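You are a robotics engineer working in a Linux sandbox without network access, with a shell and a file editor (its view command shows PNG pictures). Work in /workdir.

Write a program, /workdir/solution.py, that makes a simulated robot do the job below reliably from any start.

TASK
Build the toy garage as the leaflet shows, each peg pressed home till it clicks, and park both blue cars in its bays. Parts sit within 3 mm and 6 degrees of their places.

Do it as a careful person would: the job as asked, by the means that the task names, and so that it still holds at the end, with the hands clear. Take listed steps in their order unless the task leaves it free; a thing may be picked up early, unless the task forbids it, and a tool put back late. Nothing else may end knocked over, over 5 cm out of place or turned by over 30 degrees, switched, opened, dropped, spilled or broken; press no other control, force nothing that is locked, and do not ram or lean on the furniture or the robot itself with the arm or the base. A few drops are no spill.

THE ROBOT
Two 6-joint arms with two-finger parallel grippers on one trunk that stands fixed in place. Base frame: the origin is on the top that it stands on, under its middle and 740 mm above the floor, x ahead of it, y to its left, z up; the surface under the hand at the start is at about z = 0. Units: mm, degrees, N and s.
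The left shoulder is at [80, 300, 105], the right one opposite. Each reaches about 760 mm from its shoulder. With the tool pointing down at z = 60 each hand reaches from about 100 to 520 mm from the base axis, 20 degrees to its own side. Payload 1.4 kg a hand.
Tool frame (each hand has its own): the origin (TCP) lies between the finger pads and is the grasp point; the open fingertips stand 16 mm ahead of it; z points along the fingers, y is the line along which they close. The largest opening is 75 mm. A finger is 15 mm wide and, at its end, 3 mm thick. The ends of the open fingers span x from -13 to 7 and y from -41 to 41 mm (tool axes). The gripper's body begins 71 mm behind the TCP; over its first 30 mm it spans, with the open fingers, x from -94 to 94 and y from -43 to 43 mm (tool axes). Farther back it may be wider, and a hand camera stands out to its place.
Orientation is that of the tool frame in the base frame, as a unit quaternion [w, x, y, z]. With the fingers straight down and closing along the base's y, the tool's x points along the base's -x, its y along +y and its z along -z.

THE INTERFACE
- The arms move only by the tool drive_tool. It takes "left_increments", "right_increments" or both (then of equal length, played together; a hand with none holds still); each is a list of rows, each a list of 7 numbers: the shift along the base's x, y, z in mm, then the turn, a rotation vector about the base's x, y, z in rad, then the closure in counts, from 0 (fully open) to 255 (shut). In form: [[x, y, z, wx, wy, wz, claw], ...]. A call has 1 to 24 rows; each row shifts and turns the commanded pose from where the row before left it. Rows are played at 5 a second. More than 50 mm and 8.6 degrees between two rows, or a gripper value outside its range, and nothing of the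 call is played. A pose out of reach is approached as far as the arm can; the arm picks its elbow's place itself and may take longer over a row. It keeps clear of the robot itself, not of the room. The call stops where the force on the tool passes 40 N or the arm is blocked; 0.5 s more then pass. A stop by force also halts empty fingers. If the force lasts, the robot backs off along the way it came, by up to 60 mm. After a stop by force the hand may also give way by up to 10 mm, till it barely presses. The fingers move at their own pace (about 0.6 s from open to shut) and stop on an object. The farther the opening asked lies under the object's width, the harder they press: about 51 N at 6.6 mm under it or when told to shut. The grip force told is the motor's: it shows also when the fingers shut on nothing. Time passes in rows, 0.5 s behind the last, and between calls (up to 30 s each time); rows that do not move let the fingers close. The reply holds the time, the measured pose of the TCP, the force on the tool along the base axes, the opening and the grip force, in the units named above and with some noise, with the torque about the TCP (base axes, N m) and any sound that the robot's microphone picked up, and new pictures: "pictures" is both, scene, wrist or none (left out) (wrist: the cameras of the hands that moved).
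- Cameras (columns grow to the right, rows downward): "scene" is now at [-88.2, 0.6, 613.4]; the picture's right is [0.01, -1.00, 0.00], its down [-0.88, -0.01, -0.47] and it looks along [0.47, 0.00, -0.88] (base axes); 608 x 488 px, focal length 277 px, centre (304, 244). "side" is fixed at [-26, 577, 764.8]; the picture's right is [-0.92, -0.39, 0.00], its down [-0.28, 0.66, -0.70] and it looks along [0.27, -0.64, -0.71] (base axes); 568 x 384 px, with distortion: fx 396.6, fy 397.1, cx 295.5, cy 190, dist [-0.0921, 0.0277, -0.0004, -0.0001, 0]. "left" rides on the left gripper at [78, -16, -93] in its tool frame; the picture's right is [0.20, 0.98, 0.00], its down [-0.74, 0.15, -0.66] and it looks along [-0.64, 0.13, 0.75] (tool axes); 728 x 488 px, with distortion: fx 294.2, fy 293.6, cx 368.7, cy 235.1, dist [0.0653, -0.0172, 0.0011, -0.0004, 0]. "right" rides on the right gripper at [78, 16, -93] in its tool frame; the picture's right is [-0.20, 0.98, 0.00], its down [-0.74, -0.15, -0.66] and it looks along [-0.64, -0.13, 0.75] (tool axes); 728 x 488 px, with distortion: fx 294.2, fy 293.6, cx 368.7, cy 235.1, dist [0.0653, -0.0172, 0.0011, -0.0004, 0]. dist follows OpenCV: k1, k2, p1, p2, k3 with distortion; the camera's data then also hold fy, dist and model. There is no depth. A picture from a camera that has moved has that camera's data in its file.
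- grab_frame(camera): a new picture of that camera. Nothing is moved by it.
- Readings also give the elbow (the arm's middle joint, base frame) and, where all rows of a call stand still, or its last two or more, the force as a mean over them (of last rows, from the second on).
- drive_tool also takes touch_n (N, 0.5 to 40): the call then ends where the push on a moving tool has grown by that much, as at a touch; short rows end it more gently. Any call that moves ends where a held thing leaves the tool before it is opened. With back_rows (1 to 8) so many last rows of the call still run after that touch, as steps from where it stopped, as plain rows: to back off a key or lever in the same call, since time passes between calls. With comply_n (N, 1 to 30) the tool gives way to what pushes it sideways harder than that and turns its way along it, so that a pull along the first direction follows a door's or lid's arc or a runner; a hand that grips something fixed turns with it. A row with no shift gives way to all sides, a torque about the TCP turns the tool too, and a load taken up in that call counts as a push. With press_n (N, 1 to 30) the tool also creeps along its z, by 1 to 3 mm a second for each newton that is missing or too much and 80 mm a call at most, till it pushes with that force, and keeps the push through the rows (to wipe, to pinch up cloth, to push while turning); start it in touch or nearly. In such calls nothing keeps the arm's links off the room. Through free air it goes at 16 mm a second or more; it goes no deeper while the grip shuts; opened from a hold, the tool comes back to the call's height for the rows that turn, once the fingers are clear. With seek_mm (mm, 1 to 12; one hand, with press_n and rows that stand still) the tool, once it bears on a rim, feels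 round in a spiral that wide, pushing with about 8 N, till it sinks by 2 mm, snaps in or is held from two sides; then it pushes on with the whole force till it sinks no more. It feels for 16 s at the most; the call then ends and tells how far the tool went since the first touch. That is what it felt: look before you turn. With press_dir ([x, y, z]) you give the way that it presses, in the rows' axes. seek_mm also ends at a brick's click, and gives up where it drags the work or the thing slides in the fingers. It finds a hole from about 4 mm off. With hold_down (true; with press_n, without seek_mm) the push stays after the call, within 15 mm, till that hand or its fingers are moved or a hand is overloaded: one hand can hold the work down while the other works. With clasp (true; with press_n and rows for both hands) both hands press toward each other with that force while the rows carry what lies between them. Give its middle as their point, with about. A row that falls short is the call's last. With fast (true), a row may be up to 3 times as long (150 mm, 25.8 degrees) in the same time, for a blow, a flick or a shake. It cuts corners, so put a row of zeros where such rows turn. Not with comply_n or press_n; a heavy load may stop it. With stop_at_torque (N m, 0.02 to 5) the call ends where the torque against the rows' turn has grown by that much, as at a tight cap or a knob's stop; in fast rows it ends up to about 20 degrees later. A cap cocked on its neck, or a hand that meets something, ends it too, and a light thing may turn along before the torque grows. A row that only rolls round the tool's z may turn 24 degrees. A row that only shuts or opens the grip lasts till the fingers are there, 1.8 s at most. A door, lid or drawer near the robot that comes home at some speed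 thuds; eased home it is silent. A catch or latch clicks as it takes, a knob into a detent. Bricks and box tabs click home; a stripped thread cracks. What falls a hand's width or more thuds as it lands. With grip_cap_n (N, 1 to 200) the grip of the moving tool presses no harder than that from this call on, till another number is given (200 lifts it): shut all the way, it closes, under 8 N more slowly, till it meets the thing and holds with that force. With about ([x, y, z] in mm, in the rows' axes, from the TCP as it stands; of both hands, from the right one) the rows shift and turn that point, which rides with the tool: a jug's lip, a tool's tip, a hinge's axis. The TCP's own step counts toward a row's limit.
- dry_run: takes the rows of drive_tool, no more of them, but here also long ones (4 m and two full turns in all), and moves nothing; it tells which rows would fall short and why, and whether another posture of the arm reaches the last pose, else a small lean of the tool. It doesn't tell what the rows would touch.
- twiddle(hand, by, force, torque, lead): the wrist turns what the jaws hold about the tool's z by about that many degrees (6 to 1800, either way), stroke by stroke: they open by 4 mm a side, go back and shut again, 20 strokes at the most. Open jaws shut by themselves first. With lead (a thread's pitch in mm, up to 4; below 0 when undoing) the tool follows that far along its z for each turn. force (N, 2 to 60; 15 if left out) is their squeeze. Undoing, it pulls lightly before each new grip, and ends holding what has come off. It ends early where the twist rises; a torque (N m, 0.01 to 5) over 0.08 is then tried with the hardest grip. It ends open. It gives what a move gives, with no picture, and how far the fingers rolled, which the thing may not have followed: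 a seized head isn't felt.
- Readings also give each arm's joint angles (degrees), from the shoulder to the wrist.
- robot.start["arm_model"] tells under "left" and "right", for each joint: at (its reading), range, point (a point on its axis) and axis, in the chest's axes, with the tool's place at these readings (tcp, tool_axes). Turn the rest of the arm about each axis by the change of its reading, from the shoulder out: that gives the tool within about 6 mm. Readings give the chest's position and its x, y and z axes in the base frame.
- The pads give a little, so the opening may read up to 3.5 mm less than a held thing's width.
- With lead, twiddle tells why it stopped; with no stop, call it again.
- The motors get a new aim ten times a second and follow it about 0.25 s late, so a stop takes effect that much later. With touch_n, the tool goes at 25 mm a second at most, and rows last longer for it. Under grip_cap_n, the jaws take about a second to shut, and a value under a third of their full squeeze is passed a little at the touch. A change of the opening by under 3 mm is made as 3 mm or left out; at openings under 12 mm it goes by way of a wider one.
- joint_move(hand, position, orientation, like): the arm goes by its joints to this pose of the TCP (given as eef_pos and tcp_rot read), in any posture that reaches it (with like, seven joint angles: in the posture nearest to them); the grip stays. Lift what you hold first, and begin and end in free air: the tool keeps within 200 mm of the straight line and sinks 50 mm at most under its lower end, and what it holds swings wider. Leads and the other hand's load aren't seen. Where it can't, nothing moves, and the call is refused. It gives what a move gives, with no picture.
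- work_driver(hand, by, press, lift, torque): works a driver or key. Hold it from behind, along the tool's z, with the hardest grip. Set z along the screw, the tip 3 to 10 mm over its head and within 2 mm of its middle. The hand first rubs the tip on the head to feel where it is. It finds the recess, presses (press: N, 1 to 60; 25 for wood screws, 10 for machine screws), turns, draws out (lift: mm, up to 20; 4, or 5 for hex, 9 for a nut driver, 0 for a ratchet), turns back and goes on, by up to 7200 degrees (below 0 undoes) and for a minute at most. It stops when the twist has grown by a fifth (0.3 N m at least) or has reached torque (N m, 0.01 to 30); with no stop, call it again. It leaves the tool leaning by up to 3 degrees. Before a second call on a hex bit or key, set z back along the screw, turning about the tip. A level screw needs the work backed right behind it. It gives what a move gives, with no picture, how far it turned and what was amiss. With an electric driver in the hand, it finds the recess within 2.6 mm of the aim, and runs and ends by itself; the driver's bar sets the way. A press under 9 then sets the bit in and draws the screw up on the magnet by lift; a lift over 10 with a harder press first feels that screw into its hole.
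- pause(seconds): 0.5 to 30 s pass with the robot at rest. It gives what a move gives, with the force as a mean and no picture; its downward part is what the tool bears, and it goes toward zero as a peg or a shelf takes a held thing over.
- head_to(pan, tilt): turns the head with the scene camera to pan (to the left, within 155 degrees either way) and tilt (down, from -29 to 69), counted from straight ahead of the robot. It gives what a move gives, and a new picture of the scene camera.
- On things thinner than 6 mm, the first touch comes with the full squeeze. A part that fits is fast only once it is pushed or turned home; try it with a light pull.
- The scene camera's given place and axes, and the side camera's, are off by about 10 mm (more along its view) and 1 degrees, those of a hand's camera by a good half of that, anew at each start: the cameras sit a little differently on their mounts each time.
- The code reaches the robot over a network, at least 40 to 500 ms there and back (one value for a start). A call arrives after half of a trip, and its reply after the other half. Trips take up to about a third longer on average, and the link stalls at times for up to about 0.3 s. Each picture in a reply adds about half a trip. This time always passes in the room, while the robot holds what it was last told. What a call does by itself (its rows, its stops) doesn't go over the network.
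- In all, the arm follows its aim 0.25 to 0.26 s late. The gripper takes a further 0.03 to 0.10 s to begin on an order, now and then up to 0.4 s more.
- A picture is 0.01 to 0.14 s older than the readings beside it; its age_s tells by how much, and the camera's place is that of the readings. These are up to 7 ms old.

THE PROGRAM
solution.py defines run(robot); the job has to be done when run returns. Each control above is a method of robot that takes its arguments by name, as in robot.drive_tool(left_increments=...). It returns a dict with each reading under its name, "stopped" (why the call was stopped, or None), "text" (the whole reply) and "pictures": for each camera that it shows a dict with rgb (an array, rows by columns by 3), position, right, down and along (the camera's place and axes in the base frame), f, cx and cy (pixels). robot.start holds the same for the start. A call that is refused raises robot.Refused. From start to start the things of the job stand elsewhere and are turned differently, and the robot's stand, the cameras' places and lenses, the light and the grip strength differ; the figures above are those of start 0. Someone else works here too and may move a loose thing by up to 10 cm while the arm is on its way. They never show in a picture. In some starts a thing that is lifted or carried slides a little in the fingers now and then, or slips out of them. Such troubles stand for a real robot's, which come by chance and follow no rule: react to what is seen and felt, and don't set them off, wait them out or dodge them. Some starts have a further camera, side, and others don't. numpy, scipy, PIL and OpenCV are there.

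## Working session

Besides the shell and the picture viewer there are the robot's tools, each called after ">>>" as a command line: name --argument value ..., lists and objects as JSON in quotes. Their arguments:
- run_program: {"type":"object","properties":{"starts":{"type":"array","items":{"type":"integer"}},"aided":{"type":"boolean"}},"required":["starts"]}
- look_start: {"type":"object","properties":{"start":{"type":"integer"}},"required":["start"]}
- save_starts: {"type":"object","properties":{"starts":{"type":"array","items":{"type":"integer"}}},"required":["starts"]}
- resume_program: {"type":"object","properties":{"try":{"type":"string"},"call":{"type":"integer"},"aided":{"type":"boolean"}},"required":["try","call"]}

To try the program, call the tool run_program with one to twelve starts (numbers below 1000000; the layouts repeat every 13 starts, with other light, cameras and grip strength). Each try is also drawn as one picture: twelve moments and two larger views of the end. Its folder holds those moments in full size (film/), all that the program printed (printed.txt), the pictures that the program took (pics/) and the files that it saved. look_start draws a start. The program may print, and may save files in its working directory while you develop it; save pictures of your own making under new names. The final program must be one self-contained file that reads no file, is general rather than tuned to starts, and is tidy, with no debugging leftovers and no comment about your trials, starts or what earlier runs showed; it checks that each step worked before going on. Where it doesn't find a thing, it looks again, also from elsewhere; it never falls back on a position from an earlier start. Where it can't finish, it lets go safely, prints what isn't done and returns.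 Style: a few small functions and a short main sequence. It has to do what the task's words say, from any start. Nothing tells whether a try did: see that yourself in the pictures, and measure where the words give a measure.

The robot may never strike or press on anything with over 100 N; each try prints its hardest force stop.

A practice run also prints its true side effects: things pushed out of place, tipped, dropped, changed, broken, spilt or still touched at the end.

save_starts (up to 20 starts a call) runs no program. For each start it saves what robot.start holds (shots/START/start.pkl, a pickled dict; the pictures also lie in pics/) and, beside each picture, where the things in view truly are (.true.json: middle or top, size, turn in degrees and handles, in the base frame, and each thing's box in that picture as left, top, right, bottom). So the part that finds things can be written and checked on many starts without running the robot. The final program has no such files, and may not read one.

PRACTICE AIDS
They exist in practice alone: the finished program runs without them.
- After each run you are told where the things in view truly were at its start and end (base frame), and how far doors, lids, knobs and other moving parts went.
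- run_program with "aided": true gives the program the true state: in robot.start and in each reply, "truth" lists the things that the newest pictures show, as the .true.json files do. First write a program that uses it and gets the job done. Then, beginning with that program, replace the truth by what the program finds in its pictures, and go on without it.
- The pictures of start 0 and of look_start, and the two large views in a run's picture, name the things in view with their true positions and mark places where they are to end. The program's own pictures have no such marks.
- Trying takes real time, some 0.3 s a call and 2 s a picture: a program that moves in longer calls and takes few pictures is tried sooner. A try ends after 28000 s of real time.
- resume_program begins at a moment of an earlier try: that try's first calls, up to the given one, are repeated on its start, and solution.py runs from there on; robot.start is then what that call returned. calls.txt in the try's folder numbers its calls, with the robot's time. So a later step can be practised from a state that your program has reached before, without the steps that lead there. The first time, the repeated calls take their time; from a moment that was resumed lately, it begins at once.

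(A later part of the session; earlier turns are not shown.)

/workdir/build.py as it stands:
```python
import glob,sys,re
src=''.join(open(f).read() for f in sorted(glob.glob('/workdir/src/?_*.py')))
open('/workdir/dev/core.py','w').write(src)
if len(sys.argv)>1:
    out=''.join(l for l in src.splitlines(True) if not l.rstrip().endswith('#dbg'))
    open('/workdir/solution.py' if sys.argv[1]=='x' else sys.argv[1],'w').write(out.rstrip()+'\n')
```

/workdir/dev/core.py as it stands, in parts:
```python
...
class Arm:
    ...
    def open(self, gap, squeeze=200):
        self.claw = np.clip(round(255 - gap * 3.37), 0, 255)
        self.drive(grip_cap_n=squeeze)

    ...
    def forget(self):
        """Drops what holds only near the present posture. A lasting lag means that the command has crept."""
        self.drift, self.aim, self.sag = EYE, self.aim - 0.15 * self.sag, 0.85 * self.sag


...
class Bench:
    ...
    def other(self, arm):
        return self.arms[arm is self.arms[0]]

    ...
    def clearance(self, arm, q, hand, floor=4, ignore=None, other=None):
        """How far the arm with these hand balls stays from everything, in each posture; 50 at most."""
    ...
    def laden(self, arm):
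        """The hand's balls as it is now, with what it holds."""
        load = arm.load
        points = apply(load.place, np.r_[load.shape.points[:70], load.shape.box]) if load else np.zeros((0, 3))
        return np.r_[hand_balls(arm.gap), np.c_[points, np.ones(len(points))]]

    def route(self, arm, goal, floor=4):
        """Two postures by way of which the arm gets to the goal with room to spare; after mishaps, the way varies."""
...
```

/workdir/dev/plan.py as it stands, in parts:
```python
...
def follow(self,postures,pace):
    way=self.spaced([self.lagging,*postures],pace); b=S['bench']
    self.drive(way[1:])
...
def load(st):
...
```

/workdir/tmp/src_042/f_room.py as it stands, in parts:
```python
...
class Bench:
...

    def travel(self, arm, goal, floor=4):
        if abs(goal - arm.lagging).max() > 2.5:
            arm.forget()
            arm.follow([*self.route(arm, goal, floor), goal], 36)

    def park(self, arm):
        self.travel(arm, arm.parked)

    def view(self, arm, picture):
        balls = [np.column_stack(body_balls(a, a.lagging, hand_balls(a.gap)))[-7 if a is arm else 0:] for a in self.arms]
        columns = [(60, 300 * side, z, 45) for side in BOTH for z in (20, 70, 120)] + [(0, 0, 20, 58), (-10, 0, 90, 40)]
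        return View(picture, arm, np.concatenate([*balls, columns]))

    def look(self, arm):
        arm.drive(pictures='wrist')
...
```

```bash
cd /workdir && cat src/i_skills.py src/j_main.py
```

```text
# ---------------------------------------------------------------- handling parts

HELD = np.array([3, 0.5, 3, 0.7, 4, 0.7])
STILL_HELD = np.array([0.7, 0.4, 0.7, 0.5, 1, 0.5])
SEEN_HELD = np.array([3, 2, 3, 1, 3, 1])
RESTING = np.array([1, 1, 1, 0.7, 0.7, 1.5])
SLIDING = np.array([1.5, 1.5, 0.01, 0.01, 0.01, 1])
PARKED_CAR = np.array([3, 3, 0.5, 0.3, 0.3, 4])


def agreement(found):
    """Above zero if the outlines were mostly found."""
    return sum((share - 0.45) * count for part, (share, count) in found.items() if part.shape not in TRAYS)


def bearings(bench, view, marks, rough=False):
    """Corrects the reckoning of the arm that took the view, and the marks' places, if the view bears that out.

    Returns the share found of each mark's outline, and the number of samples looked for.
    """
    places = {part: part.place for part in in_sight(view, marks)}
    doubts = {part: FIXED if part.carrier else SLIDING if part.shape in (BASE, *TRAYS) else RESTING for part in places}
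    found = locate(view, doubts, bench.parts, rough)
    dbg_view(bench, view, found)  #dbg
    if agreement(found) > 0:
        view.arm.drift = view.tool @ inv(view.arm.pose) @ view.arm.drift
    else:
        for part, place in places.items():
            part.place = place
    view.place(np.zeros(6))
    return found


def check_load(bench, arm, views=(), doubts=STILL_HELD):
    """Finds how the part sits in the hand, from the views or else from a new one of the hand's own camera."""
    load, views, spread = arm.load, views or [bench.look(arm)], HELD
    if any(view.arm is arm for view in views):
        slid = load.place @ arm.grasp
        load.place = twist(np.r_[slid[:3, 3], rotvec(slid)] * [1, 0, 1, 0, 1, 0]) @ inv(arm.grasp)
    else:
        doubts = spread = SEEN_HELD
    fit = arm.gap > 1.5 and track(views, load, doubts, spread, bench.parts)
    dbg_load(bench, arm, views, fit)  #dbg
    if fit < 0.4:
        raise Gone(load)


def opening(bench, arm, tool, gap):
    """How wide to open for a grasp: wider than needed, where there is room for it."""
    q, other = arm.solve(tool @ BACK_OFF, LEAN), bench.other(arm).lagging
    room = np.array([bench.clearance(arm, q, hand_balls(gap + 6 * k), 0, other=other).min() for k in range(6)])
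    return min(75, gap + 6 * max(0, (np.minimum.accumulate(room) > min(room[0], 2.5) - 0.5).sum() - 3))


def sight(bench, arm, part, marks, rough):
    """Makes sure where the part lies from the hand that is to take it."""
    view = bench.look(arm)
    found = bearings(bench, view, marks, rough)
    if part.carrier:
        if agreement(found) < 0 and found[part][1] > 25:
            track([view], part, SEEN_HELD, SEEN_HELD * [1, 1, 1, 1, 3, 1], bench.parts)
            raise Trouble(f'the {arm.name} hand does not see what it is to take')
    elif track([view], part, LOOSE / 2, LOOSE, bench.parts) < 0.5:
        raise Gone(part)
    for mark, (share, count) in found.items():
        if count > 80 and share < 0.2 and mark.shape in KIT and mark is not part and not bench.mishaps:
            raise Gone(mark.carrier or mark)


def take(bench, arm, part, grip, marks):
    """Brings the open hand round the part, looking twice on the way, and shuts it."""
    grasp, width, arm.leeway = grip
    arm.open(opening(bench, arm, part.pose @ grasp, arm.leeway))
    dbg('  open', arm.gap, arm.leeway)  #dbg
    bench.travel(arm, arm.solve(part.pose @ grasp @ BACK_OFF[3], LEAN), min(part.lowest, 4))
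    for rough, ahead, allowed in ((True, BACK_OFF[1], 4), (False, EYE, 2.5)):
        sight(bench, arm, part, marks, rough)
        if not rough:
            arm.settle(part.pose @ grasp @ BACK_OFF[1], (0, 0, 10), [2.5, 2.5, 4, 4, 4, 4], tries=2)
        arm.line(part.pose @ grasp @ ahead)
        dbg('  line', six(inv(part.pose @ grasp @ ahead) @ arm.pose), arm.force)  #dbg
        if norm(arm.force) > TOUCH and norm((inv(part.pose @ grasp @ ahead) @ arm.pose)[:3, 3]) > allowed + 1.5:
            arm.line(arm.pose @ BACK_OFF[2], must=False)
            raise Trouble(f'the {arm.name} hand has met something')
    arm.settle(part.pose @ grasp, (0, 0, 5), [1.5, 1.5, 1.5, 3, 3, 3])
    dbg('  at grasp', six(inv(part.pose @ grasp) @ arm.pose), arm.force)  #dbg
    arm.relax()
    place = inv(arm.pose) @ part.pose
    arm.shut(width + 8)
    dbg('  gap', arm.gap, width, arm.force)  #dbg
    if not max(1.5, 0.6 * width - 1) < arm.gap < width + (3.5 if part.carrier else 1):
        let_go(arm)
        raise Trouble(f'the {arm.name} hand has missed') if part.carrier else Gone(part)
    arm.load, arm.grasp, part.carrier, part.place = part, grasp, arm, place


def let_go(arm):
    """Opens the hand a little and draws it back."""
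    arm.load = None
    arm.open(arm.leeway)
    arm.line(arm.pose @ BACK_OFF[3], must=False)


def fetch(bench, shape, seat):
    """Picks up whichever loose part of that kind suits the seat best, but first one that lies on the garage."""
    loose = [part for part in bench.parts if part.shape is shape and not part.carrier]
    if not loose:
        raise Trouble(f'no {shape.name} is to be seen')
    part, arm, grip = choose_pick(bench, [part for part in loose if part.lowest > 10] or loose, bench.base.pose @ seat)
    dbg('pick', part.shape.name, part.centre, arm.name, grip[1:], (part.pose @ grip[0])[:3, 2])  #dbg
    bench.park(bench.other(arm))
    part.source = part.pose
    bench.tried.append((arm, part.pose @ grip[0]))
    marks = [mark for mark in bench.parts if norm(mark.centre - part.centre) < max(130, mark.shape.radius + 30)]
    take(bench, arm, part, grip, marks)
    arm.line(raised(arm.pose, 35), must=False)
    check_load(bench, arm, doubts=HELD / 2)
    return part


def hand_over(bench, part, grip, posture):
    giver, taker = part.carrier, bench.other(part.carrier)
    dbg('hand over', grip[1], posture)  #dbg
    bench.park(taker)
    bench.travel(giver, posture)
    check_load(bench, giver)
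    take(bench, taker, part, grip, [part])
    let_go(giver)
    bench.park(giver)
    check_load(bench, taker, doubts=HELD / 2)


def pass_on(bench, part, seat):
    """Passes the part from hand to hand till it is held so that it can be seated. Returns the seat, turned to suit."""
    for hand_overs in (3, 2, 1, 0):
        arm = part.carrier
        direct = seat_costs(bench, arm, part, bench.base.pose @ seat, inv(part.place)[None], np.array([arm.leeway]))[:, 0]
        dbg('  direct', arm.name, direct)  #dbg
        if direct.min() < HAND_OVER_COST + 1 or not hand_overs:
            break
        costs = costs_to_go(bench, part, bench.base.pose @ seat, hand_overs - 1)[int(arm is bench.arms[0])]
        costs += GRASPS[part.shape].meeting(inv(part.place), arm.leeway) * (1 + bench.rng.random(len(costs)) * bench.mishaps)
        cost, grip, posture = choose_hand_over(bench, part, costs)
        dbg('  via', costs.min(), cost)  #dbg
        if cost >= direct.min():
            break
        hand_over(bench, part, grip, posture)
    if not np.isfinite(direct.min()):
        raise Gone(part, 'cannot be seated as it is held')
    return seat @ part.shape.turns[direct.argmin()]


def set_aside(bench, arm):
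    """Lays what the hand holds back where it came from or on a free spot near it, if need be as it hangs."""
    part, count = arm.load, 2000
    hanging = shift(*-part.centre[:2], -part.lowest) @ part.pose
    kinds = bench.rng.integers(len(part.shape.rests) + 1, size=count)
    spots = bench.rng.uniform([130, bench.middle - 420, 4], [430, bench.middle + 420, 4], (count, 3))
    poses = shift(*spots.T) @ turn(Z, bench.rng.uniform(0, 360, count)) @ np.array([hanging, *part.shape.rests])[kinds]
    poses[0], kinds[0] = raised(part.source, 2), 1
    costs = norm(poses[:, :3, 3] - part.source[:3, 3]) / 100 + 20 * (kinds == 0)
    for other in bench.parts:
        if other is not part:
            room = np.minimum(other.shape.solids.distance(apply(inv(other.pose) @ poses, part.shape.points[:90])).min(1),
                              part.shape.solids.distance(apply(inv(poses) @ other.pose, other.shape.points[:40])).min(1))
            costs += 10 * np.maximum((1.5 if other.shape in TRAYS else 12) - room, 0)
    corners = apply(poses, part.shape.box)
    feet = np.min([norm(corners[..., :2] - a.foot[:2, 3]).min(1) - 100 for a in bench.arms], 0)
    costs += 10 * np.maximum(20 - np.minimum(feet, bench.room.distance(apply(poses, part.shape.points[:90])).min(1)), 0) * (
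        np.arange(count) > 0)
    tools = poses @ inv(part.place)
    costs += stop_costs(bench, arm, part, tools, np.full(count, arm.leeway), 2)[0]
    if not np.isfinite(costs.min()):
        raise Trouble(f'there is no room to lay the {part.shape.name} down')
    bench.park(bench.other(arm))
    bench.travel(arm, arm.solve(raised(tools[costs.argmin()], 35), LEAN))
    for height in range(20, -10, -4):
        if arm.force[Z] < 3:
            arm.line(raised(tools[costs.argmin()], height), must=False)
    arm.relax()
    part.attach(None)
    let_go(arm)


def push(arm, tool, point, forces):
    """Pushes ever harder, straight down, from that pose of the tool. Tells whether something has snapped home.

    Nothing is rehearsed here: a click may come between two calls, and a dry run reports no sound.
    """
    q = arm.solve(tool)
    try:
        for force in forces:
            if 'snap' not in arm.heard and norm(arm.force) < 31:
                arm.drive([q + arm.sag + strain(arm.frames(q), apply(tool, point), -force * UPRIGHT)], 2, rehearse=False)
                dbg('  press', force, apply(arm.pose, point) - apply(tool, point), arm.force)  #dbg
    except Trouble as stop:
        print(stop)
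    arm.drive([q + arm.sag], rehearse=False)
    return 'snap' in arm.heard


PEG_HEIGHT = {PUMP: 9, PILLAR: 10, DECK: 12, RAMP: 9, SIGN: 9, LAMP: 9, RAIL: 8, CAR: 2}
STAND_OFF = 3


class Seating:
    """Bringing a held part into its seat. bias: by how much the seat is taken to be off where it is seen."""

    def __init__(self, bench, part, seat):
        self.bench, self.part, self.seat, self.arm, self.bias = bench, part, seat, part.carrier, np.zeros(3)
        self.contact, self.lookers, self.presses = PEG_HEIGHT[part.shape], [self.arm], 0
        self.marks = [p for p in bench.parts if bench.base in (p, p.carrier) and (p.place[Z, 3] > 80) == (seat[Z, 3] > 85)]

    @property
    def home(self):
        """The tool's pose when the part is seated."""
        return shift(*self.bias) @ self.bench.base.pose @ self.seat @ inv(self.part.place)

    @property
    def point(self):
        """The socket, in the tool's frame."""
        return apply(self.part.place, self.part.shape.socket)

    @property
    def socket(self):
        return apply(self.arm.pose, self.point)

    @property
    def off(self):
        """How far the socket is from its place."""
        return self.socket - apply(self.home, self.point)

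    def look(self, rough=False):
        views = [self.bench.look(arm) for arm in self.lookers]
        views = [view for view in views if agreement(bearings(self.bench, view, self.marks, rough)) > 5]
        if not views:
            raise Gone(self.bench.base)
        check_load(self.bench, self.arm, views[-1:])
        if len(views) > 1:
            self.cross_check(*views)
        dbg('  off', self.off, rotvec(self.arm.pose @ inv(self.home)))  #dbg

    def cross_check(self, watching, own):
        """Puts the socket where the two views agree, each counting little along its own line of sight."""
        seen, others = Part(self.part.shape, self.part.pose), [part for part in self.bench.parts if part is not self.part]
        fit = track([watching], seen, ASTRAY, ASTRAY, others)
        if fit > 0.55:
            sights = unit(np.array([view.pose[:3, 3] for view in (watching, own)]) - self.socket)
            theirs, mine = np.eye(3) - 0.95 * sights[:, None] * sights[..., None]
            miss = apply(seen.pose, self.part.shape.socket) - self.socket
            self.arm.drift = shift(*np.linalg.solve(theirs + mine, theirs @ miss)) @ self.arm.drift
            dbg('      cross', round(fit, 2), miss, np.linalg.solve(theirs + mine, theirs @ miss))  #dbg
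        dbg_load(self.bench, self.arm, [watching], fit)  #dbg

    def call_watcher(self):
        """Has the other hand look on from another side; for the deck, which hides its seat, that hand alone looks."""
        bench, watcher, socket = self.bench, self.bench.other(self.arm), self.socket
        postures, costs = bench.outlooks(watcher, socket, 30, self.arm.lagging)
        if len(postures):
            watcher.open(75)
            lens, cameras = bench.look(watcher), watcher.frames(postures)[-1] @ watcher.camera
            around = bench.rng.permutation(np.concatenate([apply(mark.pose, mark.shape.points) for mark in self.marks]))
            around = around[norm(around - socket) < self.part.shape.radius + 70]
            points = np.r_[apply(self.part.pose, self.part.shape.points[:50]), around[:50]]
            framed = lens.free[lens.index(apply(inv(cameras), points))] > 160
            own = unit(apply(self.arm.pose, self.arm.camera[:3, 3]) - socket)
            costs += 3 * (unit(cameras[:, :3, 3] - socket) @ own) ** 2 + abs(postures - watcher.lagging).sum(1) / 400
            costs -= bench.clearance(watcher, postures, bench.laden(watcher), -50, other=self.arm.lagging) / 8
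            costs -= 12 * framed.mean(1)
            best = min(np.argsort(costs)[:120], key=lambda k: costs[k] - 12 * (
                framed[k] & bench.unhidden(self.arm, points, cameras[k, :3, 3])).mean())
            dbg('  watcher', len(postures), cameras[best, :3, 3] - socket, framed[best].mean(), bench.unhidden(self.arm, points, cameras[best, :3, 3]).mean())  #dbg
            bench.travel(watcher, postures[best], 30)
            self.lookers = [watcher] if self.part.shape is DECK else [watcher, self.arm]

    def approach(self):
        """Comes to stand just over the seat; the ramp comes from the side, to keep off the deck."""
        aside = shift(*self.bench.base.pose[:3, X] * 16 * (self.part.shape is RAMP))
        self.bench.travel(self.arm, self.arm.solve(aside @ raised(self.home, self.contact + 28), LEAN))
        if self.part.shape is DECK or self.bench.mishaps:
            self.call_watcher()
        self.look(rough=True)
        self.arm.line(raised(self.home, self.contact + STAND_OFF + 2.5))

    def lift(self):
        """Takes the part off whatever it touches."""
        self.arm.line(raised(self.arm.pose, max(self.contact + STAND_OFF + 2 - self.off[Z], 4)))

    def aim(self):
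        """Lines the socket up on the arc that the shoulder alone will take it. Returns its rise per degree."""
        if self.off[Z] < self.contact + 1 or self.arm.force[Z] > TOUCH:
            self.lift()
        arc = jacobian(self.arm.frames(self.arm.lagging), self.socket)[1]
        slant, lean = arc[:2] / arc[Z], min(2, 55 / self.part.shape.radius)
        goal = shift(*slant * (STAND_OFF + self.contact * (self.part.shape is CAR)), self.contact + STAND_OFF) @ self.home
        self.arm.settle(goal, self.point, [0.45, 0.45, 1.5, 1.3 * lean, 1.3 * lean, 0.8 * lean], slant, 4)
        dbg('  aimed', self.bias, self.off, rotvec(self.arm.pose @ inv(self.home)))  #dbg
        return arc[Z]

    def lower(self, height):
        """Aims, then brings the socket down toward that height by the shoulder."""
        arm, rise = self.arm, self.aim()
        strokes = np.linspace(0, (height - self.off[Z]) / rise, 5)[:, None]
        arm.drive(arm.q + arm.sag + SHOULDER * (arm.friction(arm.q) + strokes), 2)
        dbg('  pecked', self.off, arm.force)  #dbg

    def jiggle(self):
        """Rubs the part round on what it has landed on, and looks where that has left it."""
        arm = self.arm
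        circle = turn(Z, np.arange(0, 720, 45))[:, :3, X] * min(2.2, 1 + 0.3 * arm.force[Z])
        arm.drive([*[arm.aim + strain(arm.frames(arm.q), self.socket, force) for force in circle], arm.aim])
        dbg('  jiggled', self.off, arm.force)  #dbg
        if self.off[Z] > self.contact - 4:
            self.look()

    def press(self):
        """Pushes the part down its peg. Tells whether it is home: the deck, which has no catch, when it is low enough."""
        self.bias = self.bias + (self.off - np.clip(self.off, -0.7, 0.7)) * [1, 1, 0]
        self.arm.line(self.home)
        dbg('  down', self.off, self.arm.force)  #dbg
        if self.part.shape is DECK:
            push(self.arm, self.home, self.point, (6, 12))
            self.look()
            return (self.off + self.bias)[Z] < 4 and norm(rotvec(self.arm.pose @ inv(self.home))) < 2.5
        self.presses += 1
        return push(self.arm, self.home, self.point, (10, 17, 22, 27, 31, 35, 39)) or self.holds()

    def holds(self):
        """Tries a light pull. A part that the garage follows is fast, although no click was heard."""
        pressed = self.arm.lagging
        self.arm.line(raised(self.arm.pose, 8))
        self.look()
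        fast = self.off[Z] < 5
        if fast:
            self.arm.follow([pressed], 12)
        return fast

    def search(self, tries):
        """Tries where the peg most likely is, by what is seen and by where the part has landed so far."""
        sight = unit(apply(self.lookers[-1].pose, self.lookers[-1].camera[:3, 3]) - self.socket)
        pegs = self.bench.rng.normal(size=(2000, 4)) @ np.r_[0.6 * np.eye(3), [1.7 / len(self.lookers) * sight]]
        near, odds = abs(pegs[:, None, :2] - pegs[:300, :2]).max(2) < 0.9, np.ones(len(pegs))
        for k in range(tries):
            self.bias = np.average(pegs, 0, odds * near[:, (odds @ near).argmax()]) * (k > 0)
            self.look()
            self.lower(self.contact - 6)
            misses = [self.off + self.bias - pegs]
            if self.off[Z] > self.contact - 4:
                self.jiggle()
                misses.append(self.off + self.bias - pegs)
            if self.off[Z] < self.contact - 3 and self.press():
                return True
            odds *= np.where(abs(np.array(misses)[..., :2]).max(2).min(0) < 1, 0.25, 1)
            odds *= np.exp(-(misses[-1][:, Z] - self.contact) ** 2 / 2) + 0.05
            self.lift()
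            if self.presses > 1:
                raise Gone(self.part, 'goes down without a click')
        return False

    def press_home(self):
        self.approach()
        if self.lookers == [self.arm]:
            if self.search(2):
                return
            self.arm.line(raised(self.arm.pose, 6))
            self.call_watcher()
            self.look(rough=True)
        if not self.search(6):
            raise Gone(self.part, 'does not go home')

    def set_down(self):
        self.approach()
        self.look()
        self.lower(-2)
        self.arm.relax()


def check_car(bench, view, car, seat, allowed):
    """Counts the car as parked if it is seen to stand within so many millimetres of its bay's middle."""
    bearings(bench, view, [part for part in bench.parts if part.carrier is bench.base and part.shape is not CAR
                           and part.place[Z, 3] > 80], True)
    car.carrier, car.place = bench.base, seat
    fit = track([view], car, PARKED_CAR, PARKED_CAR, bench.parts)
    off = inv(seat) @ car.place
    dbg('  parked', fit, six(off))  #dbg
    if fit < 0.5 or norm(off[:2, 3]) > allowed or norm(rotvec(off)) > 4.5:
        car.attach(None)
        raise Gone(car) if fit < 0.5 else Trouble('a car stands askew')
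    car.place = seat


def mount(bench, shape, seat):
    """Brings one part of that kind into the seat."""
    part = next((arm.load for arm in bench.arms if arm.load), None) or fetch(bench, shape, seat)
    seat = pass_on(bench, part, seat)
    arm, seating = part.carrier, Seating(bench, part, seat)
    dbg('seat', arm.name, seating.home[:3, 2], six(inv(part.place)))  #dbg
    arm.heard = ''
    try:
        seating.set_down() if shape is CAR else seating.press_home()
    except Trouble:
        if 'snap' not in arm.heard:
            raise
    if shape is CAR:
        part.attach(None)
        let_go(arm)
        check_car(bench, bench.look(arm), part, seat, 1.8)
    else:
        part.carrier, part.place = bench.base, seat
        let_go(arm)


def refind_base(bench):
    """Looks for the base again, with all that is built on it."""
    base, views = bench.base, []
    top = max([90] + [part.centre[Z] + part.shape.size[Z] / 2 for part in bench.parts if part.carrier is base])
    for target in apply(base.pose, [(90, 0, 14), (0, 50, 14), (0, -50, 14), (-60, 0, 14)]):
        views += look_anywhere(bench, target, views, top)
    cue = next((part for part in bench.parts if part.shape is DECK and part.carrier is base), base)
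    local = inv(base.pose) @ cue.pose
    found = candidates(views, cue.shape, cue.centre - 220, cue.centre + 220, local[Z, 3])
    if not found or found[0][0] < 0.4:
        raise Trouble('the base is not to be seen')
    place = max(found[0][1].place @ turn(Z, [0, 180]), key=lambda pose: pose[:3, X] @ cue.pose[:3, X]) @ inv(local)
    base.place = raised(place, -place[Z, 3])
    adjust(views, {cue: FIXED, base: FLAT}, bench.parts, (12, 8, 5, 3, 2), slack=ASTRAY / 2)


def get_clear(bench, arm):
    """Draws a hand back that is close to something."""
    if bench.clearance(arm, arm.lagging[None], bench.laden(arm), other=bench.other(arm).lagging)[0] < 12:
        arm.line(raised(arm.pose, 25) if arm.load else arm.pose @ BACK_OFF[2], must=False)


def recover(bench, trouble):
    """Gets the hands free and the picture of the table right again."""
    gone = getattr(trouble, 'part', None)
    tangled = 'force' in str(trouble) and bench.mishaps > 1 and norm((bench.arms[0].pose - bench.arms[1].pose)[:3, 3]) < 60
    for arm in bench.arms:
        if arm.load:
            arm.drive(still=3)
            if arm.gap < 1.5 or tangled:
                gone, arm.load = arm.load, None
                gone.attach(None)
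        if not arm.load and arm.claw == 255:
            arm.open(arm.leeway)
    for arm in sorted(bench.arms, key=lambda arm: bool(arm.load)):
        get_clear(bench, arm)
        if arm.load and (arm.load is gone or bench.mishaps % 3 == 0):
            set_aside(bench, arm)
    if gone is bench.base:
        refind_base(bench)
    elif gone in bench.parts:
        bench.parts.remove(gone)
    if missing(bench):
        search(bench, [], (gone or bench.base).centre * [1, 1, 0])
    for arm in bench.arms:
        if bench.other(arm).load:
            bench.park(arm)


# ---------------------------------------------------------------- the job

def on_deck(x, y):
    return shift(x - 61, y, 90)


MISHAPS = (Trouble, ValueError)  # the latter: a fit or a plan that has nothing to go by

# The leaflet's steps: a kind of part and its seats on the base.
STEPS = [(PUMP, [shift(x, 0, 14) for x in (-85, -37)]),
         (PILLAR, [shift(x, y, 14) for x in (-122, 0) for y in (-68, 68)]),
         (DECK, [shift(-61, 0, 84)]),
         (RAMP, [shift(76.1, 0, 14)]),
         (SIGN, [on_deck(-62, 0)]),
         (LAMP, [on_deck(-62, y) for y in (-41, 41)]),
         (CAR, [on_deck(0, y) for y in (-34, 34)]),
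         (RAIL, [on_deck(0, y) for y in (-73, 73)])]


def jobs(bench):
    """The seats that are still empty, in the leaflet's order; within a step, the far ones first."""
    built = np.array([part.place[:3, 3] for part in bench.parts if part.carrier is bench.base] + [np.zeros(3)])
    return [(shape, seat) for shape, seats in STEPS for seat in sorted(seats, key=lambda s: -(bench.base.pose @ s)[X, 3])
            if norm(built - seat[:3, 3]).min() > 10]


def check_cars(bench):
    """Looks once more at the cars, which nothing holds in their bays."""
    for car in [part for part in bench.parts if part.shape is CAR]:
        for view in look_anywhere(bench, car.centre, []):
            check_car(bench, view, car, car.place, 2.7)


def look_round(bench):
    """Surveys the table, a second and a third time if need be."""
    for _ in range(2):
        try:
            return survey(bench)
        except MISHAPS as mishap:
            print(mishap)
    return survey(bench)


def build(bench):
    """Mounts one part after the other, recovering from mishaps."""
    trouble, checked = None, False
    while not checked:
        left = len(jobs(bench))
        try:
            if trouble:
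                recover(bench, trouble)
            if left:
                dbg_mark(bench, jobs(bench)[0][0].name)  #dbg
                mount(bench, *jobs(bench)[0])
            else:
                check_cars(bench)
                checked = True
            trouble, bench.mishaps, bench.tried = None, 0, []
        except MISHAPS as mishap:
            print(mishap)
            dbg_trace(mishap)  #dbg
            trouble, bench.mishaps, bench.patience = mishap, bench.mishaps + 1, bench.patience - 1
            if bench.mishaps > 8 or not bench.patience:
                raise


def withdraw(bench):
    """Lays down what is still held and takes both hands away from the garage."""
    for arm in sorted(bench.arms, key=lambda arm: -abs(arm.lagging - arm.parked).max()):
        for _ in range(3):
            try:
                get_clear(bench, arm)
                if arm.load:
                    set_aside(bench, arm)
                bench.park(arm)
                break
            except MISHAPS as mishap:
                print(mishap)
                bench.mishaps += 1


def run(robot):
    bench = Bench(robot)
    try:
        look_round(bench)
        build(bench)
        print('The garage is built and both cars are parked.')
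    except MISHAPS as trouble:
        undone = ', '.join(shape.name for shape, _ in jobs(bench)) if bench.base else 'all the parts'
        print(f'Giving up: {trouble}. Not in place: {undone}')
    if bench.base:
        withdraw(bench)
```

```bash
cd /workdir && python build.py && cat dev/plan.py && cat > dev/b19.py <<'EOF'
from plan import *
import pickle
bench,name,goal,floor=pickle.load(open('/workdir/tmp/noway.pkl','rb'))
arm=[a for a in bench.arms if a.name==name][0]
print(arm.lagging.round(),goal.round(),arm.parked)
import time
for k in range(6):
    t=time.time()
    try:
        v=bench.route(arm,goal,floor); print('ok',v.round(),time.time()-t)
    except Trouble as e: print(e,time.time()-t)
hand=bench.laden(arm); o=bench.other(arm)
print(bench.clearance(arm,np.array([arm.lagging,goal,arm.parked]),hand,floor,other=o.lagging))
try:
    v=bench.route(arm,arm.parked,floor); print('park ok',v.round())
except Trouble as e: print(e)
EOF
cd dev && python b19.py
```

```text
# planner test without robot: perfect tracking, noisy grasps
from drv import *
import os
def cache():
    f='/workdir/tmp/pairs.pkl'; old=pickle.load(open(f,'rb')) if os.path.exists(f) else {}; new={}
    for s,g in GRASPS.items():
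        key=(s.name,g.poses.round(3).tobytes(),g.gaps.tobytes())
        if key in old: g.known_pairs=old[key]
        new[key]=g.pairs()
    if set(new)!=set(old): pickle.dump(new,open(f,'wb'))
cache()
rng=np.random.default_rng(0); LOG=[]; S={}
core.BACKLASH[:]=0
def drive(self,aims=(),still=1,**o):
    aims=np.reshape(aims,(-1,6)); S['rows']+=len(aims)+still
    if len(aims): self.q=self.lagging=self.aim=aims[-1]
def follow(self,postures,pace):
    way=self.spaced([self.lagging,*postures],pace); b=S['bench']
    self.drive(way[1:])
def settle(self,tool,*a,**k):
    q=self.solve(tool)
    if slack_of(q)>-3: self.drive([q])
def open_(self,gap,squeeze=0):
    self.gap=gap if gap else self.leeway-PLAY-0.9 if self.leeway<75 else 47
Arm.drive,Arm.follow,Arm.settle,Arm.open,Arm.relax=drive,follow,settle,open_,lambda s:None
Arm.friction=lambda s,q:np.zeros(np.shape(q))
START=pickle.load(open('/workdir/shots/0/start.pkl','rb')); LENS={}
def look(s,arm):
    if arm.name not in LENS: g=arm.gap; arm.gap=75; LENS[arm.name]=View(START['pictures'][arm.name],arm,np.zeros((0,4))); arm.gap=g
    return LENS[arm.name]
Bench.look=look; Seating.cross_check=lambda *a:None
core.bearings=lambda bench,view,marks,rough=False:{p:(1,100) for p in marks}
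core.track=lambda *a:1
core.check_car=lambda bench,view,car,seat,a:(setattr(car,'carrier',bench.base),setattr(car,'place',seat))
def check_load(bench,arm,views=(),doubts=None):
    if doubts is not None: arm.load.place=twist(rng.normal(size=6)*[1,0,1,0,1.2,0])@inv(arm.grasp)
core.check_load=check_load
def push(arm,tool,point,f): return True
core.push=push
Seating.lower=lambda s,h:(s.aim(),s.arm.line(raised(s.home,max(h,0))))
core.dbg=lambda *a:LOG.append(a)
def load(st):
    f=f'/workdir/tmp/b{st}.pkl'; T=truth_of(st)
    if os.path.exists(f): bench=undump(f)
    else:
        bench=undump('/workdir/tmp/b1.pkl'); bench.parts=[p for p in bench.parts if p.shape in TRAYS]
    for shape in missing(bench):
        for t in T:
            if KINDS.get(t['name']) is shape and not any(p.shape is shape and norm(p.centre-t['centre'])<25 for p in bench.parts):
                p=truth_part(t); p.place=raised(p.place,-2)
                if t['tilt']>5: p.place=min((truth_part(t,sg).place for sg in (1,-1)),key=lambda M:abs(apply(M,shape.corners)[:,2].min()-3))
                bench.parts.append(p)
                if shape is BASE: bench.base=p
    for p in bench.parts: p.source=p.pose
    bench.mishaps=0; bench.middle=bench.base.centre[1]; bench.fence(max(440,*[p.centre[0]+20 for p in bench.parts]))
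    for a in bench.arms: a.q=a.lagging=a.aim=a.parked; a.sag=np.zeros(6); a.__dict__.pop('friction',0); a.rubbing=FRICTION; a.load=None; a.gap=75; a.force=np.zeros(3)
    return bench
def job(bench,verbose=False):
    S['bench']=bench; S['rows']=0; out=[]
    for shape,seat in list(jobs(bench)):
        LOG.clear(); err=''
        for bench.mishaps in range(3):
            try: mount(bench,shape,seat); break
            except Trouble as e:
                err+=' !'+str(e)
                if verbose: print(traceback.format_exc()[-700:]); [print(*l) for l in LOG]
        else:
            for a in bench.arms: a.load=None; a.q=a.lagging=a.aim=a.parked
            p=next(p for p in bench.parts if p.shape is shape and p.carrier is not bench.base); p.carrier,p.place=bench.base,seat; err+=' FAILED'
        d=[l for l in LOG if l[0]=='  direct']; h=sum(l[0]=='hand over' for l in LOG)
        out.append(f"{shape.name[:3]}{'H'*h}:{d[-1][2].min() if d else -1:.0f}{d[-1][1][0] if d else ''}{''.join(f'(w{l[1]} {l[3]:.1f} {l[4]:.1f} {l[2].round()})' for l in LOG if l[0]=='  watcher')}{err}")
    return ' '.join(out)
if __name__=='__main__':
    for a in sys.argv[1:]:
        st,_,yaw=a.partition(':'); bench=load(int(st.rstrip('v'))); t=time.time()
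        rng=np.random.default_rng(int(os.environ.get('SEED',0))); bench.rng=np.random.default_rng(int(os.environ.get('SEED',0)))
        if yaw: bench.base.place=bench.base.place@turn(Z,float(yaw))
        print(a,'base',bench.base.centre[:2].round(),rotvec(bench.base.pose)[2].round(),job(bench,'v' in st),round(time.time()-t),flush=True)Traceback (most recent call last):
  File "/workdir/dev/b19.py", line 3, in <module>
    bench,name,goal,floor=pickle.load(open('/workdir/tmp/noway.pkl','rb'))
                          ~~~~~~~~~~~^^^^^^^^^^^^^^^^^^^^^^^^^^^^^^^^^^^^^
_pickle.UnpicklingError: A load persistent id instruction was encountered, but no persistent_load function was specified.
```

```bash
cd /workdir/dev && sed -i "s#pickle.load(open('/workdir/tmp/noway.pkl','rb'))#undump('/workdir/tmp/noway.pkl')#" b19.py && python b19.py
```

```text
[-16.  14. 111. -54. -72. -72.] [-16. -16. 122.  69.  -1.   1.] [ 50 -35 100  55   0   0]
ok [[-13.   3. 111. -45. -53. -62.]
 [-39. -28. 113.  80. -17. -30.]] 1.451369285583496
no free way for the left arm 1.4000093936920166
ok [[ -8. -10. 134. -35. -75. -34.]
 [-12. -31. 116.  85. -32. -62.]] 1.4050753116607666
ok [[-11.   0. 118. -47. -82. -55.]
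 [ -4. -40. 123.  77.  -9. -56.]] 1.3752992153167725
ok [[ -21.   14.  121.  -32.  -46. -110.]
 [ -10.  -33.  122.   76.  -49.   -8.]] 1.452436923980713
ok [[ -0.   1. 106. -44. -76. -72.]
 [-10. -52. 127.  79.  -3. 112.]] 1.4136884212493896
[50.   16.55 50.  ]
park ok [[-16.  14. 111. -54. -72. -72.]
 [ 50. -35. 100.  55.   0.   0.]]
```

```bash
cd /workdir/dev && cat >> b19.py <<'EOF'
arm.q=arm.lagging=arm.aim=arm.parked
for k in range(6):
    t=time.time()
    try:
        v=bench.route(arm,goal,floor); print('from park ok',v.round(),time.time()-t)
    except Trouble as e: print(e,time.time()-t)
EOF
python b19.py | tail -12; cat ../src/c_arm.py
```

```text
from park ok [[ 37. -35. 100.  82.   0.   0.]
 [-16. -40. 122.  69.  -1.   1.]] 1.3513295650482178
from park ok [[ 11. -16.  99.  82.  40.   3.]
 [  3. -30. 117.  75.  29.  22.]] 1.2876489162445068
from park ok [[ 39. -24. 101.  59.   5.  21.]
 [ -1. -26. 122.  69.  64.  14.]] 1.2373442649841309
from park ok [[ 45. -32. 110.  65. -10.  30.]
 [  5. -33. 122.  70.  14.  34.]] 1.3270659446716309
from park ok [[ 50. -35. 102.  55.   0.  -0.]
 [-16. -40. 122.  69.  -1.   1.]] 1.3549578189849854
from park ok [[ 45. -41. 102.  54.   0.  -4.]
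 [-14. -18. 119.  83.  24.  79.]] 1.2071759700775146
# ---------------------------------------------------------------- the arms

JOINT_AXES = (Z, Y, Y, Y, Z, X)
LINKS = [EYE, shift(20, 0, 105), shift(0, 0, 264) @ turn(Y, -90), shift(245, 0, 60), shift(74), EYE]
FLANGE = shift(166.3, 0, -44) @ turn(Y, 90)
JOINT_LOW, JOINT_HIGH = np.array([[-145, -85, 28, -85, -84, -114], [145, 112, 170, 85, 84, 114]])
SHOULDER = np.eye(6)[1]
LEAN = 20
BACKLASH = np.array([0.15, 0, 0, 0, 0, 0.1])
FRICTION = np.array([0.33, 0.3, 0.27, 0.6, 0.67, 0.58])  # how far a joint without load rests behind its command
JERK = np.array([0.11, 0.15, 0.15, 0.18, 0.12, 0.12])  # how far a small step of a joint may go amiss
TOUCH = 4.5  # a force that tells of contact
STIFFNESS = np.array([80e3, 80e3, 80e3, 10e3, 10e3, 10e3])  # N mm per rad
JOINT_SETS = np.arange(64)[:, None] >> np.arange(6) & 1
CAMERA_TURN = {1: (-34.34, -27.99, 74.71), -1: (-29.5, -36.21, 96.8)}


def chain(root, q):
    """The frames of the six joints and of the tool."""
    frames = [root]
    for k, (link, axis) in enumerate(zip(LINKS, JOINT_AXES)):
        frames.append(frames[-1] @ link @ turn(axis, q[..., k]))
    return frames[1:] + [frames[-1] @ FLANGE]


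def unchain(root, tool):
    """The joint angles for a pose of the tool; NaN where the arm is too short."""
    tool = inv(root) @ tool
    x, z = tool[..., :3, X], tool[..., :3, Z]
    wrist = tool[..., :3, 3] - 44 * x - 166.3 * z
    swing = np.arctan2(wrist[..., Y], wrist[..., X])
    cos, sin = np.cos(swing), np.sin(swing)
    sideways = np.arcsin(np.clip(cos * z[..., Y] - sin * z[..., X], -1, 1))
    pitch = np.arctan2(-z[..., Z], cos * z[..., X] + sin * z[..., Y])
    out, up = norm(wrist[..., :2]) - 20 - 74 * np.cos(pitch), wrist[..., Z] - 105 + 74 * np.sin(pitch)
    forearm = np.hypot(245, 60)
    bend = (out ** 2 + up ** 2 - 264 ** 2 - forearm ** 2) / (2 * 264 * forearm)
    bend = np.arccos(np.where(abs(bend) <= 1, bend, np.nan))
    shoulder = np.arctan2(out, up) - np.arctan2(forearm * np.sin(bend), 264 + forearm * np.cos(bend))
    elbow = bend + np.arctan2(60, 245)
    across = np.stack([-sin * np.cos(pitch), cos * np.cos(pitch), 0 * pitch], -1)
    upward = np.stack([cos * np.sin(pitch), sin * np.sin(pitch), np.cos(pitch)], -1)
    roll = np.arctan2((np.cross(upward, z) * x).sum(-1), -(upward * x).sum(-1))
    return np.degrees(np.stack([swing, shoulder, elbow, pitch + np.pi / 2 - shoulder - elbow, sideways, roll], -1))


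def slack_of(q):
    """Degrees left to the nearest joint limit; negative where there is no such posture."""
    return np.nan_to_num(np.minimum(q - JOINT_LOW, JOINT_HIGH - q), nan=-99).min(-1)


def outreach(q):
    """How far the wrist is ahead of the arm's upright axis, near which the arm cannot be steered."""
    upper, fore, wrist = np.moveaxis(np.radians(np.cumsum(q[..., 1:4], -1)), -1, 0)
    return 20 + 264 * np.sin(upper) + 245 * np.sin(fore) - 60 * np.cos(fore) + 74 * np.sin(wrist)


def jacobian(frames, point):
    """The shift of a point on the tool and the tool's turn, per degree of each joint (joints in rows)."""
    axes = np.stack([frame[..., :3, axis] for frame, axis in zip(frames, JOINT_AXES)], -2)
    levers = point[..., None, :] - np.stack([frame[..., :3, 3] for frame in frames[:6]], -2)
    return np.concatenate([np.radians(np.cross(axes, levers)), axes], -1)


def strain(frames, point, force):
    """How far each joint's command has to lead, so that the point pushes with that force."""
    return np.degrees(np.degrees(jacobian(frames, point)[..., :3] @ force) / STIFFNESS)


class Arm:
    """One arm. Joint angles are those it reads; poses are true ones, as far as its errors are known.

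    errors: the twist of its foot, the offsets of its joints and the twist of its camera about the TCP;
    drift: a further correction, which holds only near the present posture.
    """

    def __init__(self, robot, name, side):
        self.robot, self.name, self.side = robot, name, side
        self.foot = shift(60, 300 * side, 0)
        self.mount = twist([78, -16 * side, -93, *CAMERA_TURN[side]])
        self.errors, self.drift, self.sag, self.rubbing = np.zeros(18), EYE, np.zeros(6), FRICTION
        self.claw, self.heard, self.lagging = 0, '', None
        self.load, self.grasp, self.leeway = None, EYE, 75
        self.take(robot.start)
        self.aim = self.q

    def take(self, reply):
        """Notes the readings of a reply."""
        a, s = reply[self.name + '_joint angles'], -self.side
        pose = chain(self.foot, np.array([s * a[0], a[1], a[3], a[4], s * (90 - a[5]), s * a[6]]))[-1]
        told = shift(*reply[self.name + '_eef_pos'])
        told[:3, :3] = Rotation.from_quat(np.roll(reply[self.name + '_tcp_rot'], -1)).as_matrix()
        told[:3, :3] = between(pose, told, [0.5])[0, :3, :3]
        self.q = unchain(self.foot, told)
        self.lagging = np.clip(self.q if self.lagging is None else self.lagging, self.q - BACKLASH, self.q + BACKLASH)
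        self.gap, self.force = reply[self.name + '_gripper_width'], np.array(reply[self.name + '_ft_force'])
        self.picture = reply['pictures'].get(self.name)

    def frames(self, q):
        return chain(self.drift @ self.foot @ twist(self.errors[:6]), q + self.errors[6:12])

    def solve(self, tool, most_lean=0):
        """The joint angles for a pose. Where the wrist cannot bend so far, the tool leans out by up to so many degrees."""
        root, lean = self.drift @ self.foot @ twist(self.errors[:6]), 0
        q = unchain(root, tool) - self.errors[6:12]
        for _ in range(3 if np.any(most_lean) else 0):
            lean = np.clip(lean + 0.7 * np.nan_to_num(q[..., 3] - JOINT_HIGH[3] + 1), 0, most_lean)
            swing, leaning = turn(Z, np.nan_to_num(q[..., 0])), tool.copy()
            leaning[..., :3, :3] = (swing @ turn(Y, -lean) @ inv(swing) @ tool)[..., :3, :3]
            q = unchain(root, leaning) - self.errors[6:12]
        return q

    @property
    def pose(self):
        return self.frames(self.lagging)[-1]

    @property
    def camera(self):
        """The camera's pose in the tool's frame."""
        return twist(self.errors[12:]) @ self.mount

    def friction(self, q):
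        """How far each joint rests behind its command; the arm's own weight adds to it."""
        frames = chain(self.foot, q)
        return self.rubbing + abs(strain(frames, apply(frames[3], (30, 0, 0)), 28 * UPRIGHT)) * [0, 0.12, 0.12, 0.12, 0, 0]

    def spaced(self, postures, pace):
        """The way through the postures, in steps of at most pace mm; a low pace also keeps the joints slow."""
        way = [postures[0]]
        for q in postures[1:]:
            poses = chain(self.foot, np.linspace(way[-1], q, 9))[-1]
            far = norm(np.diff(poses[:, :3, 3], axis=0)).max() / pace
            turned = norm(rotvec(poses[1:] @ inv(poses[:-1]))).max() / min(7.5, pace / 4)
            count = int(max(8 * far, 8 * turned, abs(q - way[-1]).max() / (pace / 10) ** 2))
            way += list(np.linspace(way[-1], q, count + 2)[1:])
        return np.array(way)

    def drive(self, aims=(), still=1, beyond=2.7, rehearse=True, **options):
        """Takes the command through these joint angles, up to so far beyond the usual limits, then rests for some rows."""
        way = self.spaced([self.aim, *np.clip(np.reshape(aims, (-1, 6)), JOINT_LOW - beyond, JOINT_HIGH + beyond)], 45)
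        way = np.r_[way, np.tile(way[-1], (still, 1))]
        poses = chain(self.foot, way)[-1]
        steps = np.c_[np.diff(poses[:, :3, 3], axis=0), np.radians(rotvec(poses[1:] @ inv(poses[:-1])))]
        for k in range(0, len(steps), 24):
            rows = {self.name + '_increments': [[*map(float, step), int(self.claw)] for step in steps[k:k + 24]]}
            if rehearse and steps[k:k + 24].any() and 'fall short' in self.call('dry_run', **rows)['text']:
                if beyond > 0:
                    return self.drive(way[k + 1:], 0, -0.5, **options)
                raise Barred(f'the {self.name} arm cannot go that way')
            reply = self.call('drive_tool', **rows, **options)
            self.take(reply)
            self.heard += reply.get('heard', '')
            dbg_drive(self, rows, options, reply)  #dbg
            if reply['stopped'] or 'out of reach' in reply['text']:
                self.abandon(reply)
            self.aim = way[:k + 25][-1]

    def call(self, control, **arguments):
        try:
            return getattr(self.robot, control)(**arguments)
        except self.robot.Refused as refusal:
            raise Trouble(f'the {self.name} arm refuses: {refusal}')

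    def abandon(self, reply):
        """Gives up a move that was cut short, with the command set to where the arm is."""
        self.aim = self.q
        if not reply['stopped']:
            place, rot, joints = (reply[f'{self.name}_{key}'] for key in ('eef_pos', 'tcp_rot', 'joint angles'))
            self.take(self.call('joint_move', hand=self.name, position=place, orientation=rot, like=joints))
        raise Trouble(f'the {self.name} arm was stopped: {reply["stopped"] or "out of reach"}')

    def learn(self, heading):
        """Notes how far the joints that have just run this way rest behind their command."""
        if norm(self.force) < TOUCH:
            surprise = abs(heading) * (self.aim - self.q - self.sag - heading * self.friction(self.q))
            self.sag = self.sag + 0.4 * surprise
            self.rubbing = np.clip(self.rubbing + 0.08 * heading * surprise, FRICTION - 0.3, FRICTION + 0.5)

    def follow(self, postures, pace):
        """Moves through the postures, each joint's command leading by what its friction and load take."""
        way = self.spaced([self.lagging, *postures], pace)
        heading = np.clip(np.diff(way, axis=0) / 0.05, -1, 1)
        self.drive(way[1:] + self.sag + heading * (self.friction(way[1:]) + BACKLASH), 2)
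        self.learn(heading[-1] * (abs(way[-1] - way[-5:][0]) > 0.5))

    def line(self, tool, must=True):
        """Moves straight to a pose, or, unless it must get there, as far toward it as the arm will go."""
        count = int(norm(tool[:3, 3] - self.pose[:3, 3]) / 8) + 1
        way = self.solve(between(self.pose, tool, np.arange(1, count + 1) / count), LEAN)
        way = way[np.minimum.accumulate(slack_of(way)) > -3]
        if must and len(way) < count:
            raise Trouble(f'the {self.name} arm cannot reach so far')
        try:
            if len(way):
                self.follow(way, 12)
        except Barred:
            if must:
                raise
            if count > 1:
                self.line(between(self.pose, tool, [0.5])[0], must)

    def settle(self, tool, point, allowed, slant=(0, 0), tries=3):
        """Works off what friction has left of a move, by those joints that spoil least when they jerk.

        allowed: how far the point (given in the tool's frame) and the turn may be off, along the world's axes;
        slant: the shift along x and y that may go with each mm of height.
        """
        gauge = np.diag(1 / np.array(allowed, float))
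        gauge[Z, :2] = -np.divide(slant, allowed[:2])
        for _ in range(tries):
            here = apply(self.pose, point)
            miss = np.r_[apply(tool, point) - here, rotvec(tool @ inv(self.pose))] @ gauge
            slopes = jacobian(self.frames(self.lagging), here) @ gauge * JOINT_SETS[..., None]
            steps = np.linalg.solve(slopes @ slopes.swapaxes(1, 2) + 0.02 * np.eye(6), (slopes @ miss)[..., None])[..., 0]
            jerks = JERK * [1, 1, max(1, (75 / self.q[2]) ** 2), 1, 1, 1]
            left = ((miss - (steps[:, None] @ slopes)[:, 0]) ** 2).sum(1) + (slopes ** 2).sum(2) @ jerks ** 2
            if left[0] < max(1, left.min() + 0.3) or norm(self.force) > TOUCH:
                break
            step = steps[left.argmin()]
            heading = np.sign(step)
            step = step + (self.lagging - self.q + heading * BACKLASH) * abs(heading)
            lead, before = self.aim - self.q - self.sag, self.q
            taut = self.q + self.sag + heading * np.maximum(self.friction(self.q), heading * lead)
            self.drive([taut, taut + step / 2, taut + step], 3)
            self.learn(heading * (heading * (self.q - before) > 0.25))

    def relax(self):
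        self.drive([self.q + self.sag])

    def open(self, gap, squeeze=200):
        self.claw = np.clip(round(255 - gap * 3.37), 0, 255)
        self.drive(grip_cap_n=squeeze)

    def shut(self, widest):
        """Shuts the fingers slowly and lightly, then hard, unless they have met something wider than that."""
        self.open(0, 6)
        dbg('    soft', self.gap, self.force)  #dbg
        if self.gap < 12:  # on so thin a thing, the squeeze only rises by way of a wider opening
            self.open(self.gap + 4)
        for _ in range(3 * (self.gap < widest)):
            before = self.gap
            self.open(0)
            dbg('    shut', self.gap, self.force)  #dbg
            if self.gap > before - 0.5:
                break

    def forget(self):
        """Drops what holds only near the present posture. A lasting lag means that the command has crept."""
        self.drift, self.aim, self.sag = EYE, self.aim - 0.15 * self.sag, 0.85 * self.sag
```

```bash
cd /workdir && python - <<'EOF'
p='src/f_room.py'; s=open(p).read()
old='''    def travel(self, arm, goal, floor=4):
        if abs(goal - arm.lagging).max() > 2.5:
            arm.forget()
            arm.follow([*self.route(arm, goal, floor), goal], 36)
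'''
new='''    def travel(self, arm, goal, floor=4):
        """Moves the arm to the goal; where no direct way is found, by way of its parked posture, if that is free."""
        if abs(goal - arm.lagging).max() > 2.5:
            arm.forget()
            try:
                vias = self.route(arm, goal, floor)
            except Trouble:
                room = self.clearance(arm, arm.parked[None], self.laden(arm), other=self.other(arm).lagging)[0]
                if goal is arm.parked or room < 30:
                    raise
                self.travel(arm, arm.parked, floor)
                vias = self.route(arm, goal, floor)
            arm.follow([*vias, goal], 36)
'''
assert old in s
open(p,'w').write(s.replace(old,new))
EOF
python build.py && cd dev && (timeout 500 python plan.py 8 3 5 > ../tmp/p1.txt 2>&1 & SEED=1 timeout 500 python plan.py 8 9 12 > ../tmp/p2.txt 2>&1; wait); cut -c1-420 ../tmp/p1.txt ../tmp/p2.txt
```

```text
8 base [287. 233.] 161.0 pumH:1l pumHH:1l pil:2l pilHH:1l pil:2l pilHH:1l dec:0l(w414 0.9 0.7 [  86. -288.  117.]) ramHH:4l sig:6l lam:3l lam:2l car:1l carH:6l raiH:1l raiH:1l 52
3 base [321. 208.] -16.0 pumH:0l pumHHH:1l pil:1l pilHH:1l pilHH:1l pil:6r dec:10l(w396 1.0 0.5 [ 105. -264.   94.]) ramHH:1l sigHH:1l lam:3l lam:4l car:0l car:3l raiH:1l raiH:1l 57
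5 base [308. 198.] -177.0 pumH:1l pumH:2l pil:3l pil:3l pil:5r pil:3l decH:1r(w142 0.9 0.5 [-62. 207. 183.]) ram:1l sig:7l lam:2l lam:3l carHH:3l carHHH:2l rai:2l rai:2l 47
8 base [287. 233.] 161.0 pumH:1l pumHH:1l pil:2l pilHH:1l pil:2l pilHH:1l dec:0l(w454 1.0 0.6 [ -78. -242.   90.]) ramHH:3l sig:6l lam:3l lam:3l car:2l carH:6l raiH:1l raiH:3l 53
9 base [223. -84.] -166.0 pum:1r pumH:2l pil:1r pil:2r pil:1r pil:1r dec:1l(w49 1.0 0.4 [  19. -250.  171.]) ram:2l sig:2r lam:3r lam:4r car:2r carH:6l raiHH:1r raiH:2l 46
12 base [ 306. -194.] -149.0 pumHH:1r pumHH:1r pil:2r pil:1r pil:0r pil:1r dec:0r(w482 1.0 0.7 [-27. 267. 101.]) ram:3r sig:2r lam:3r lam:2r car:2r car:1r rai:2r raiHH:2r 47
```

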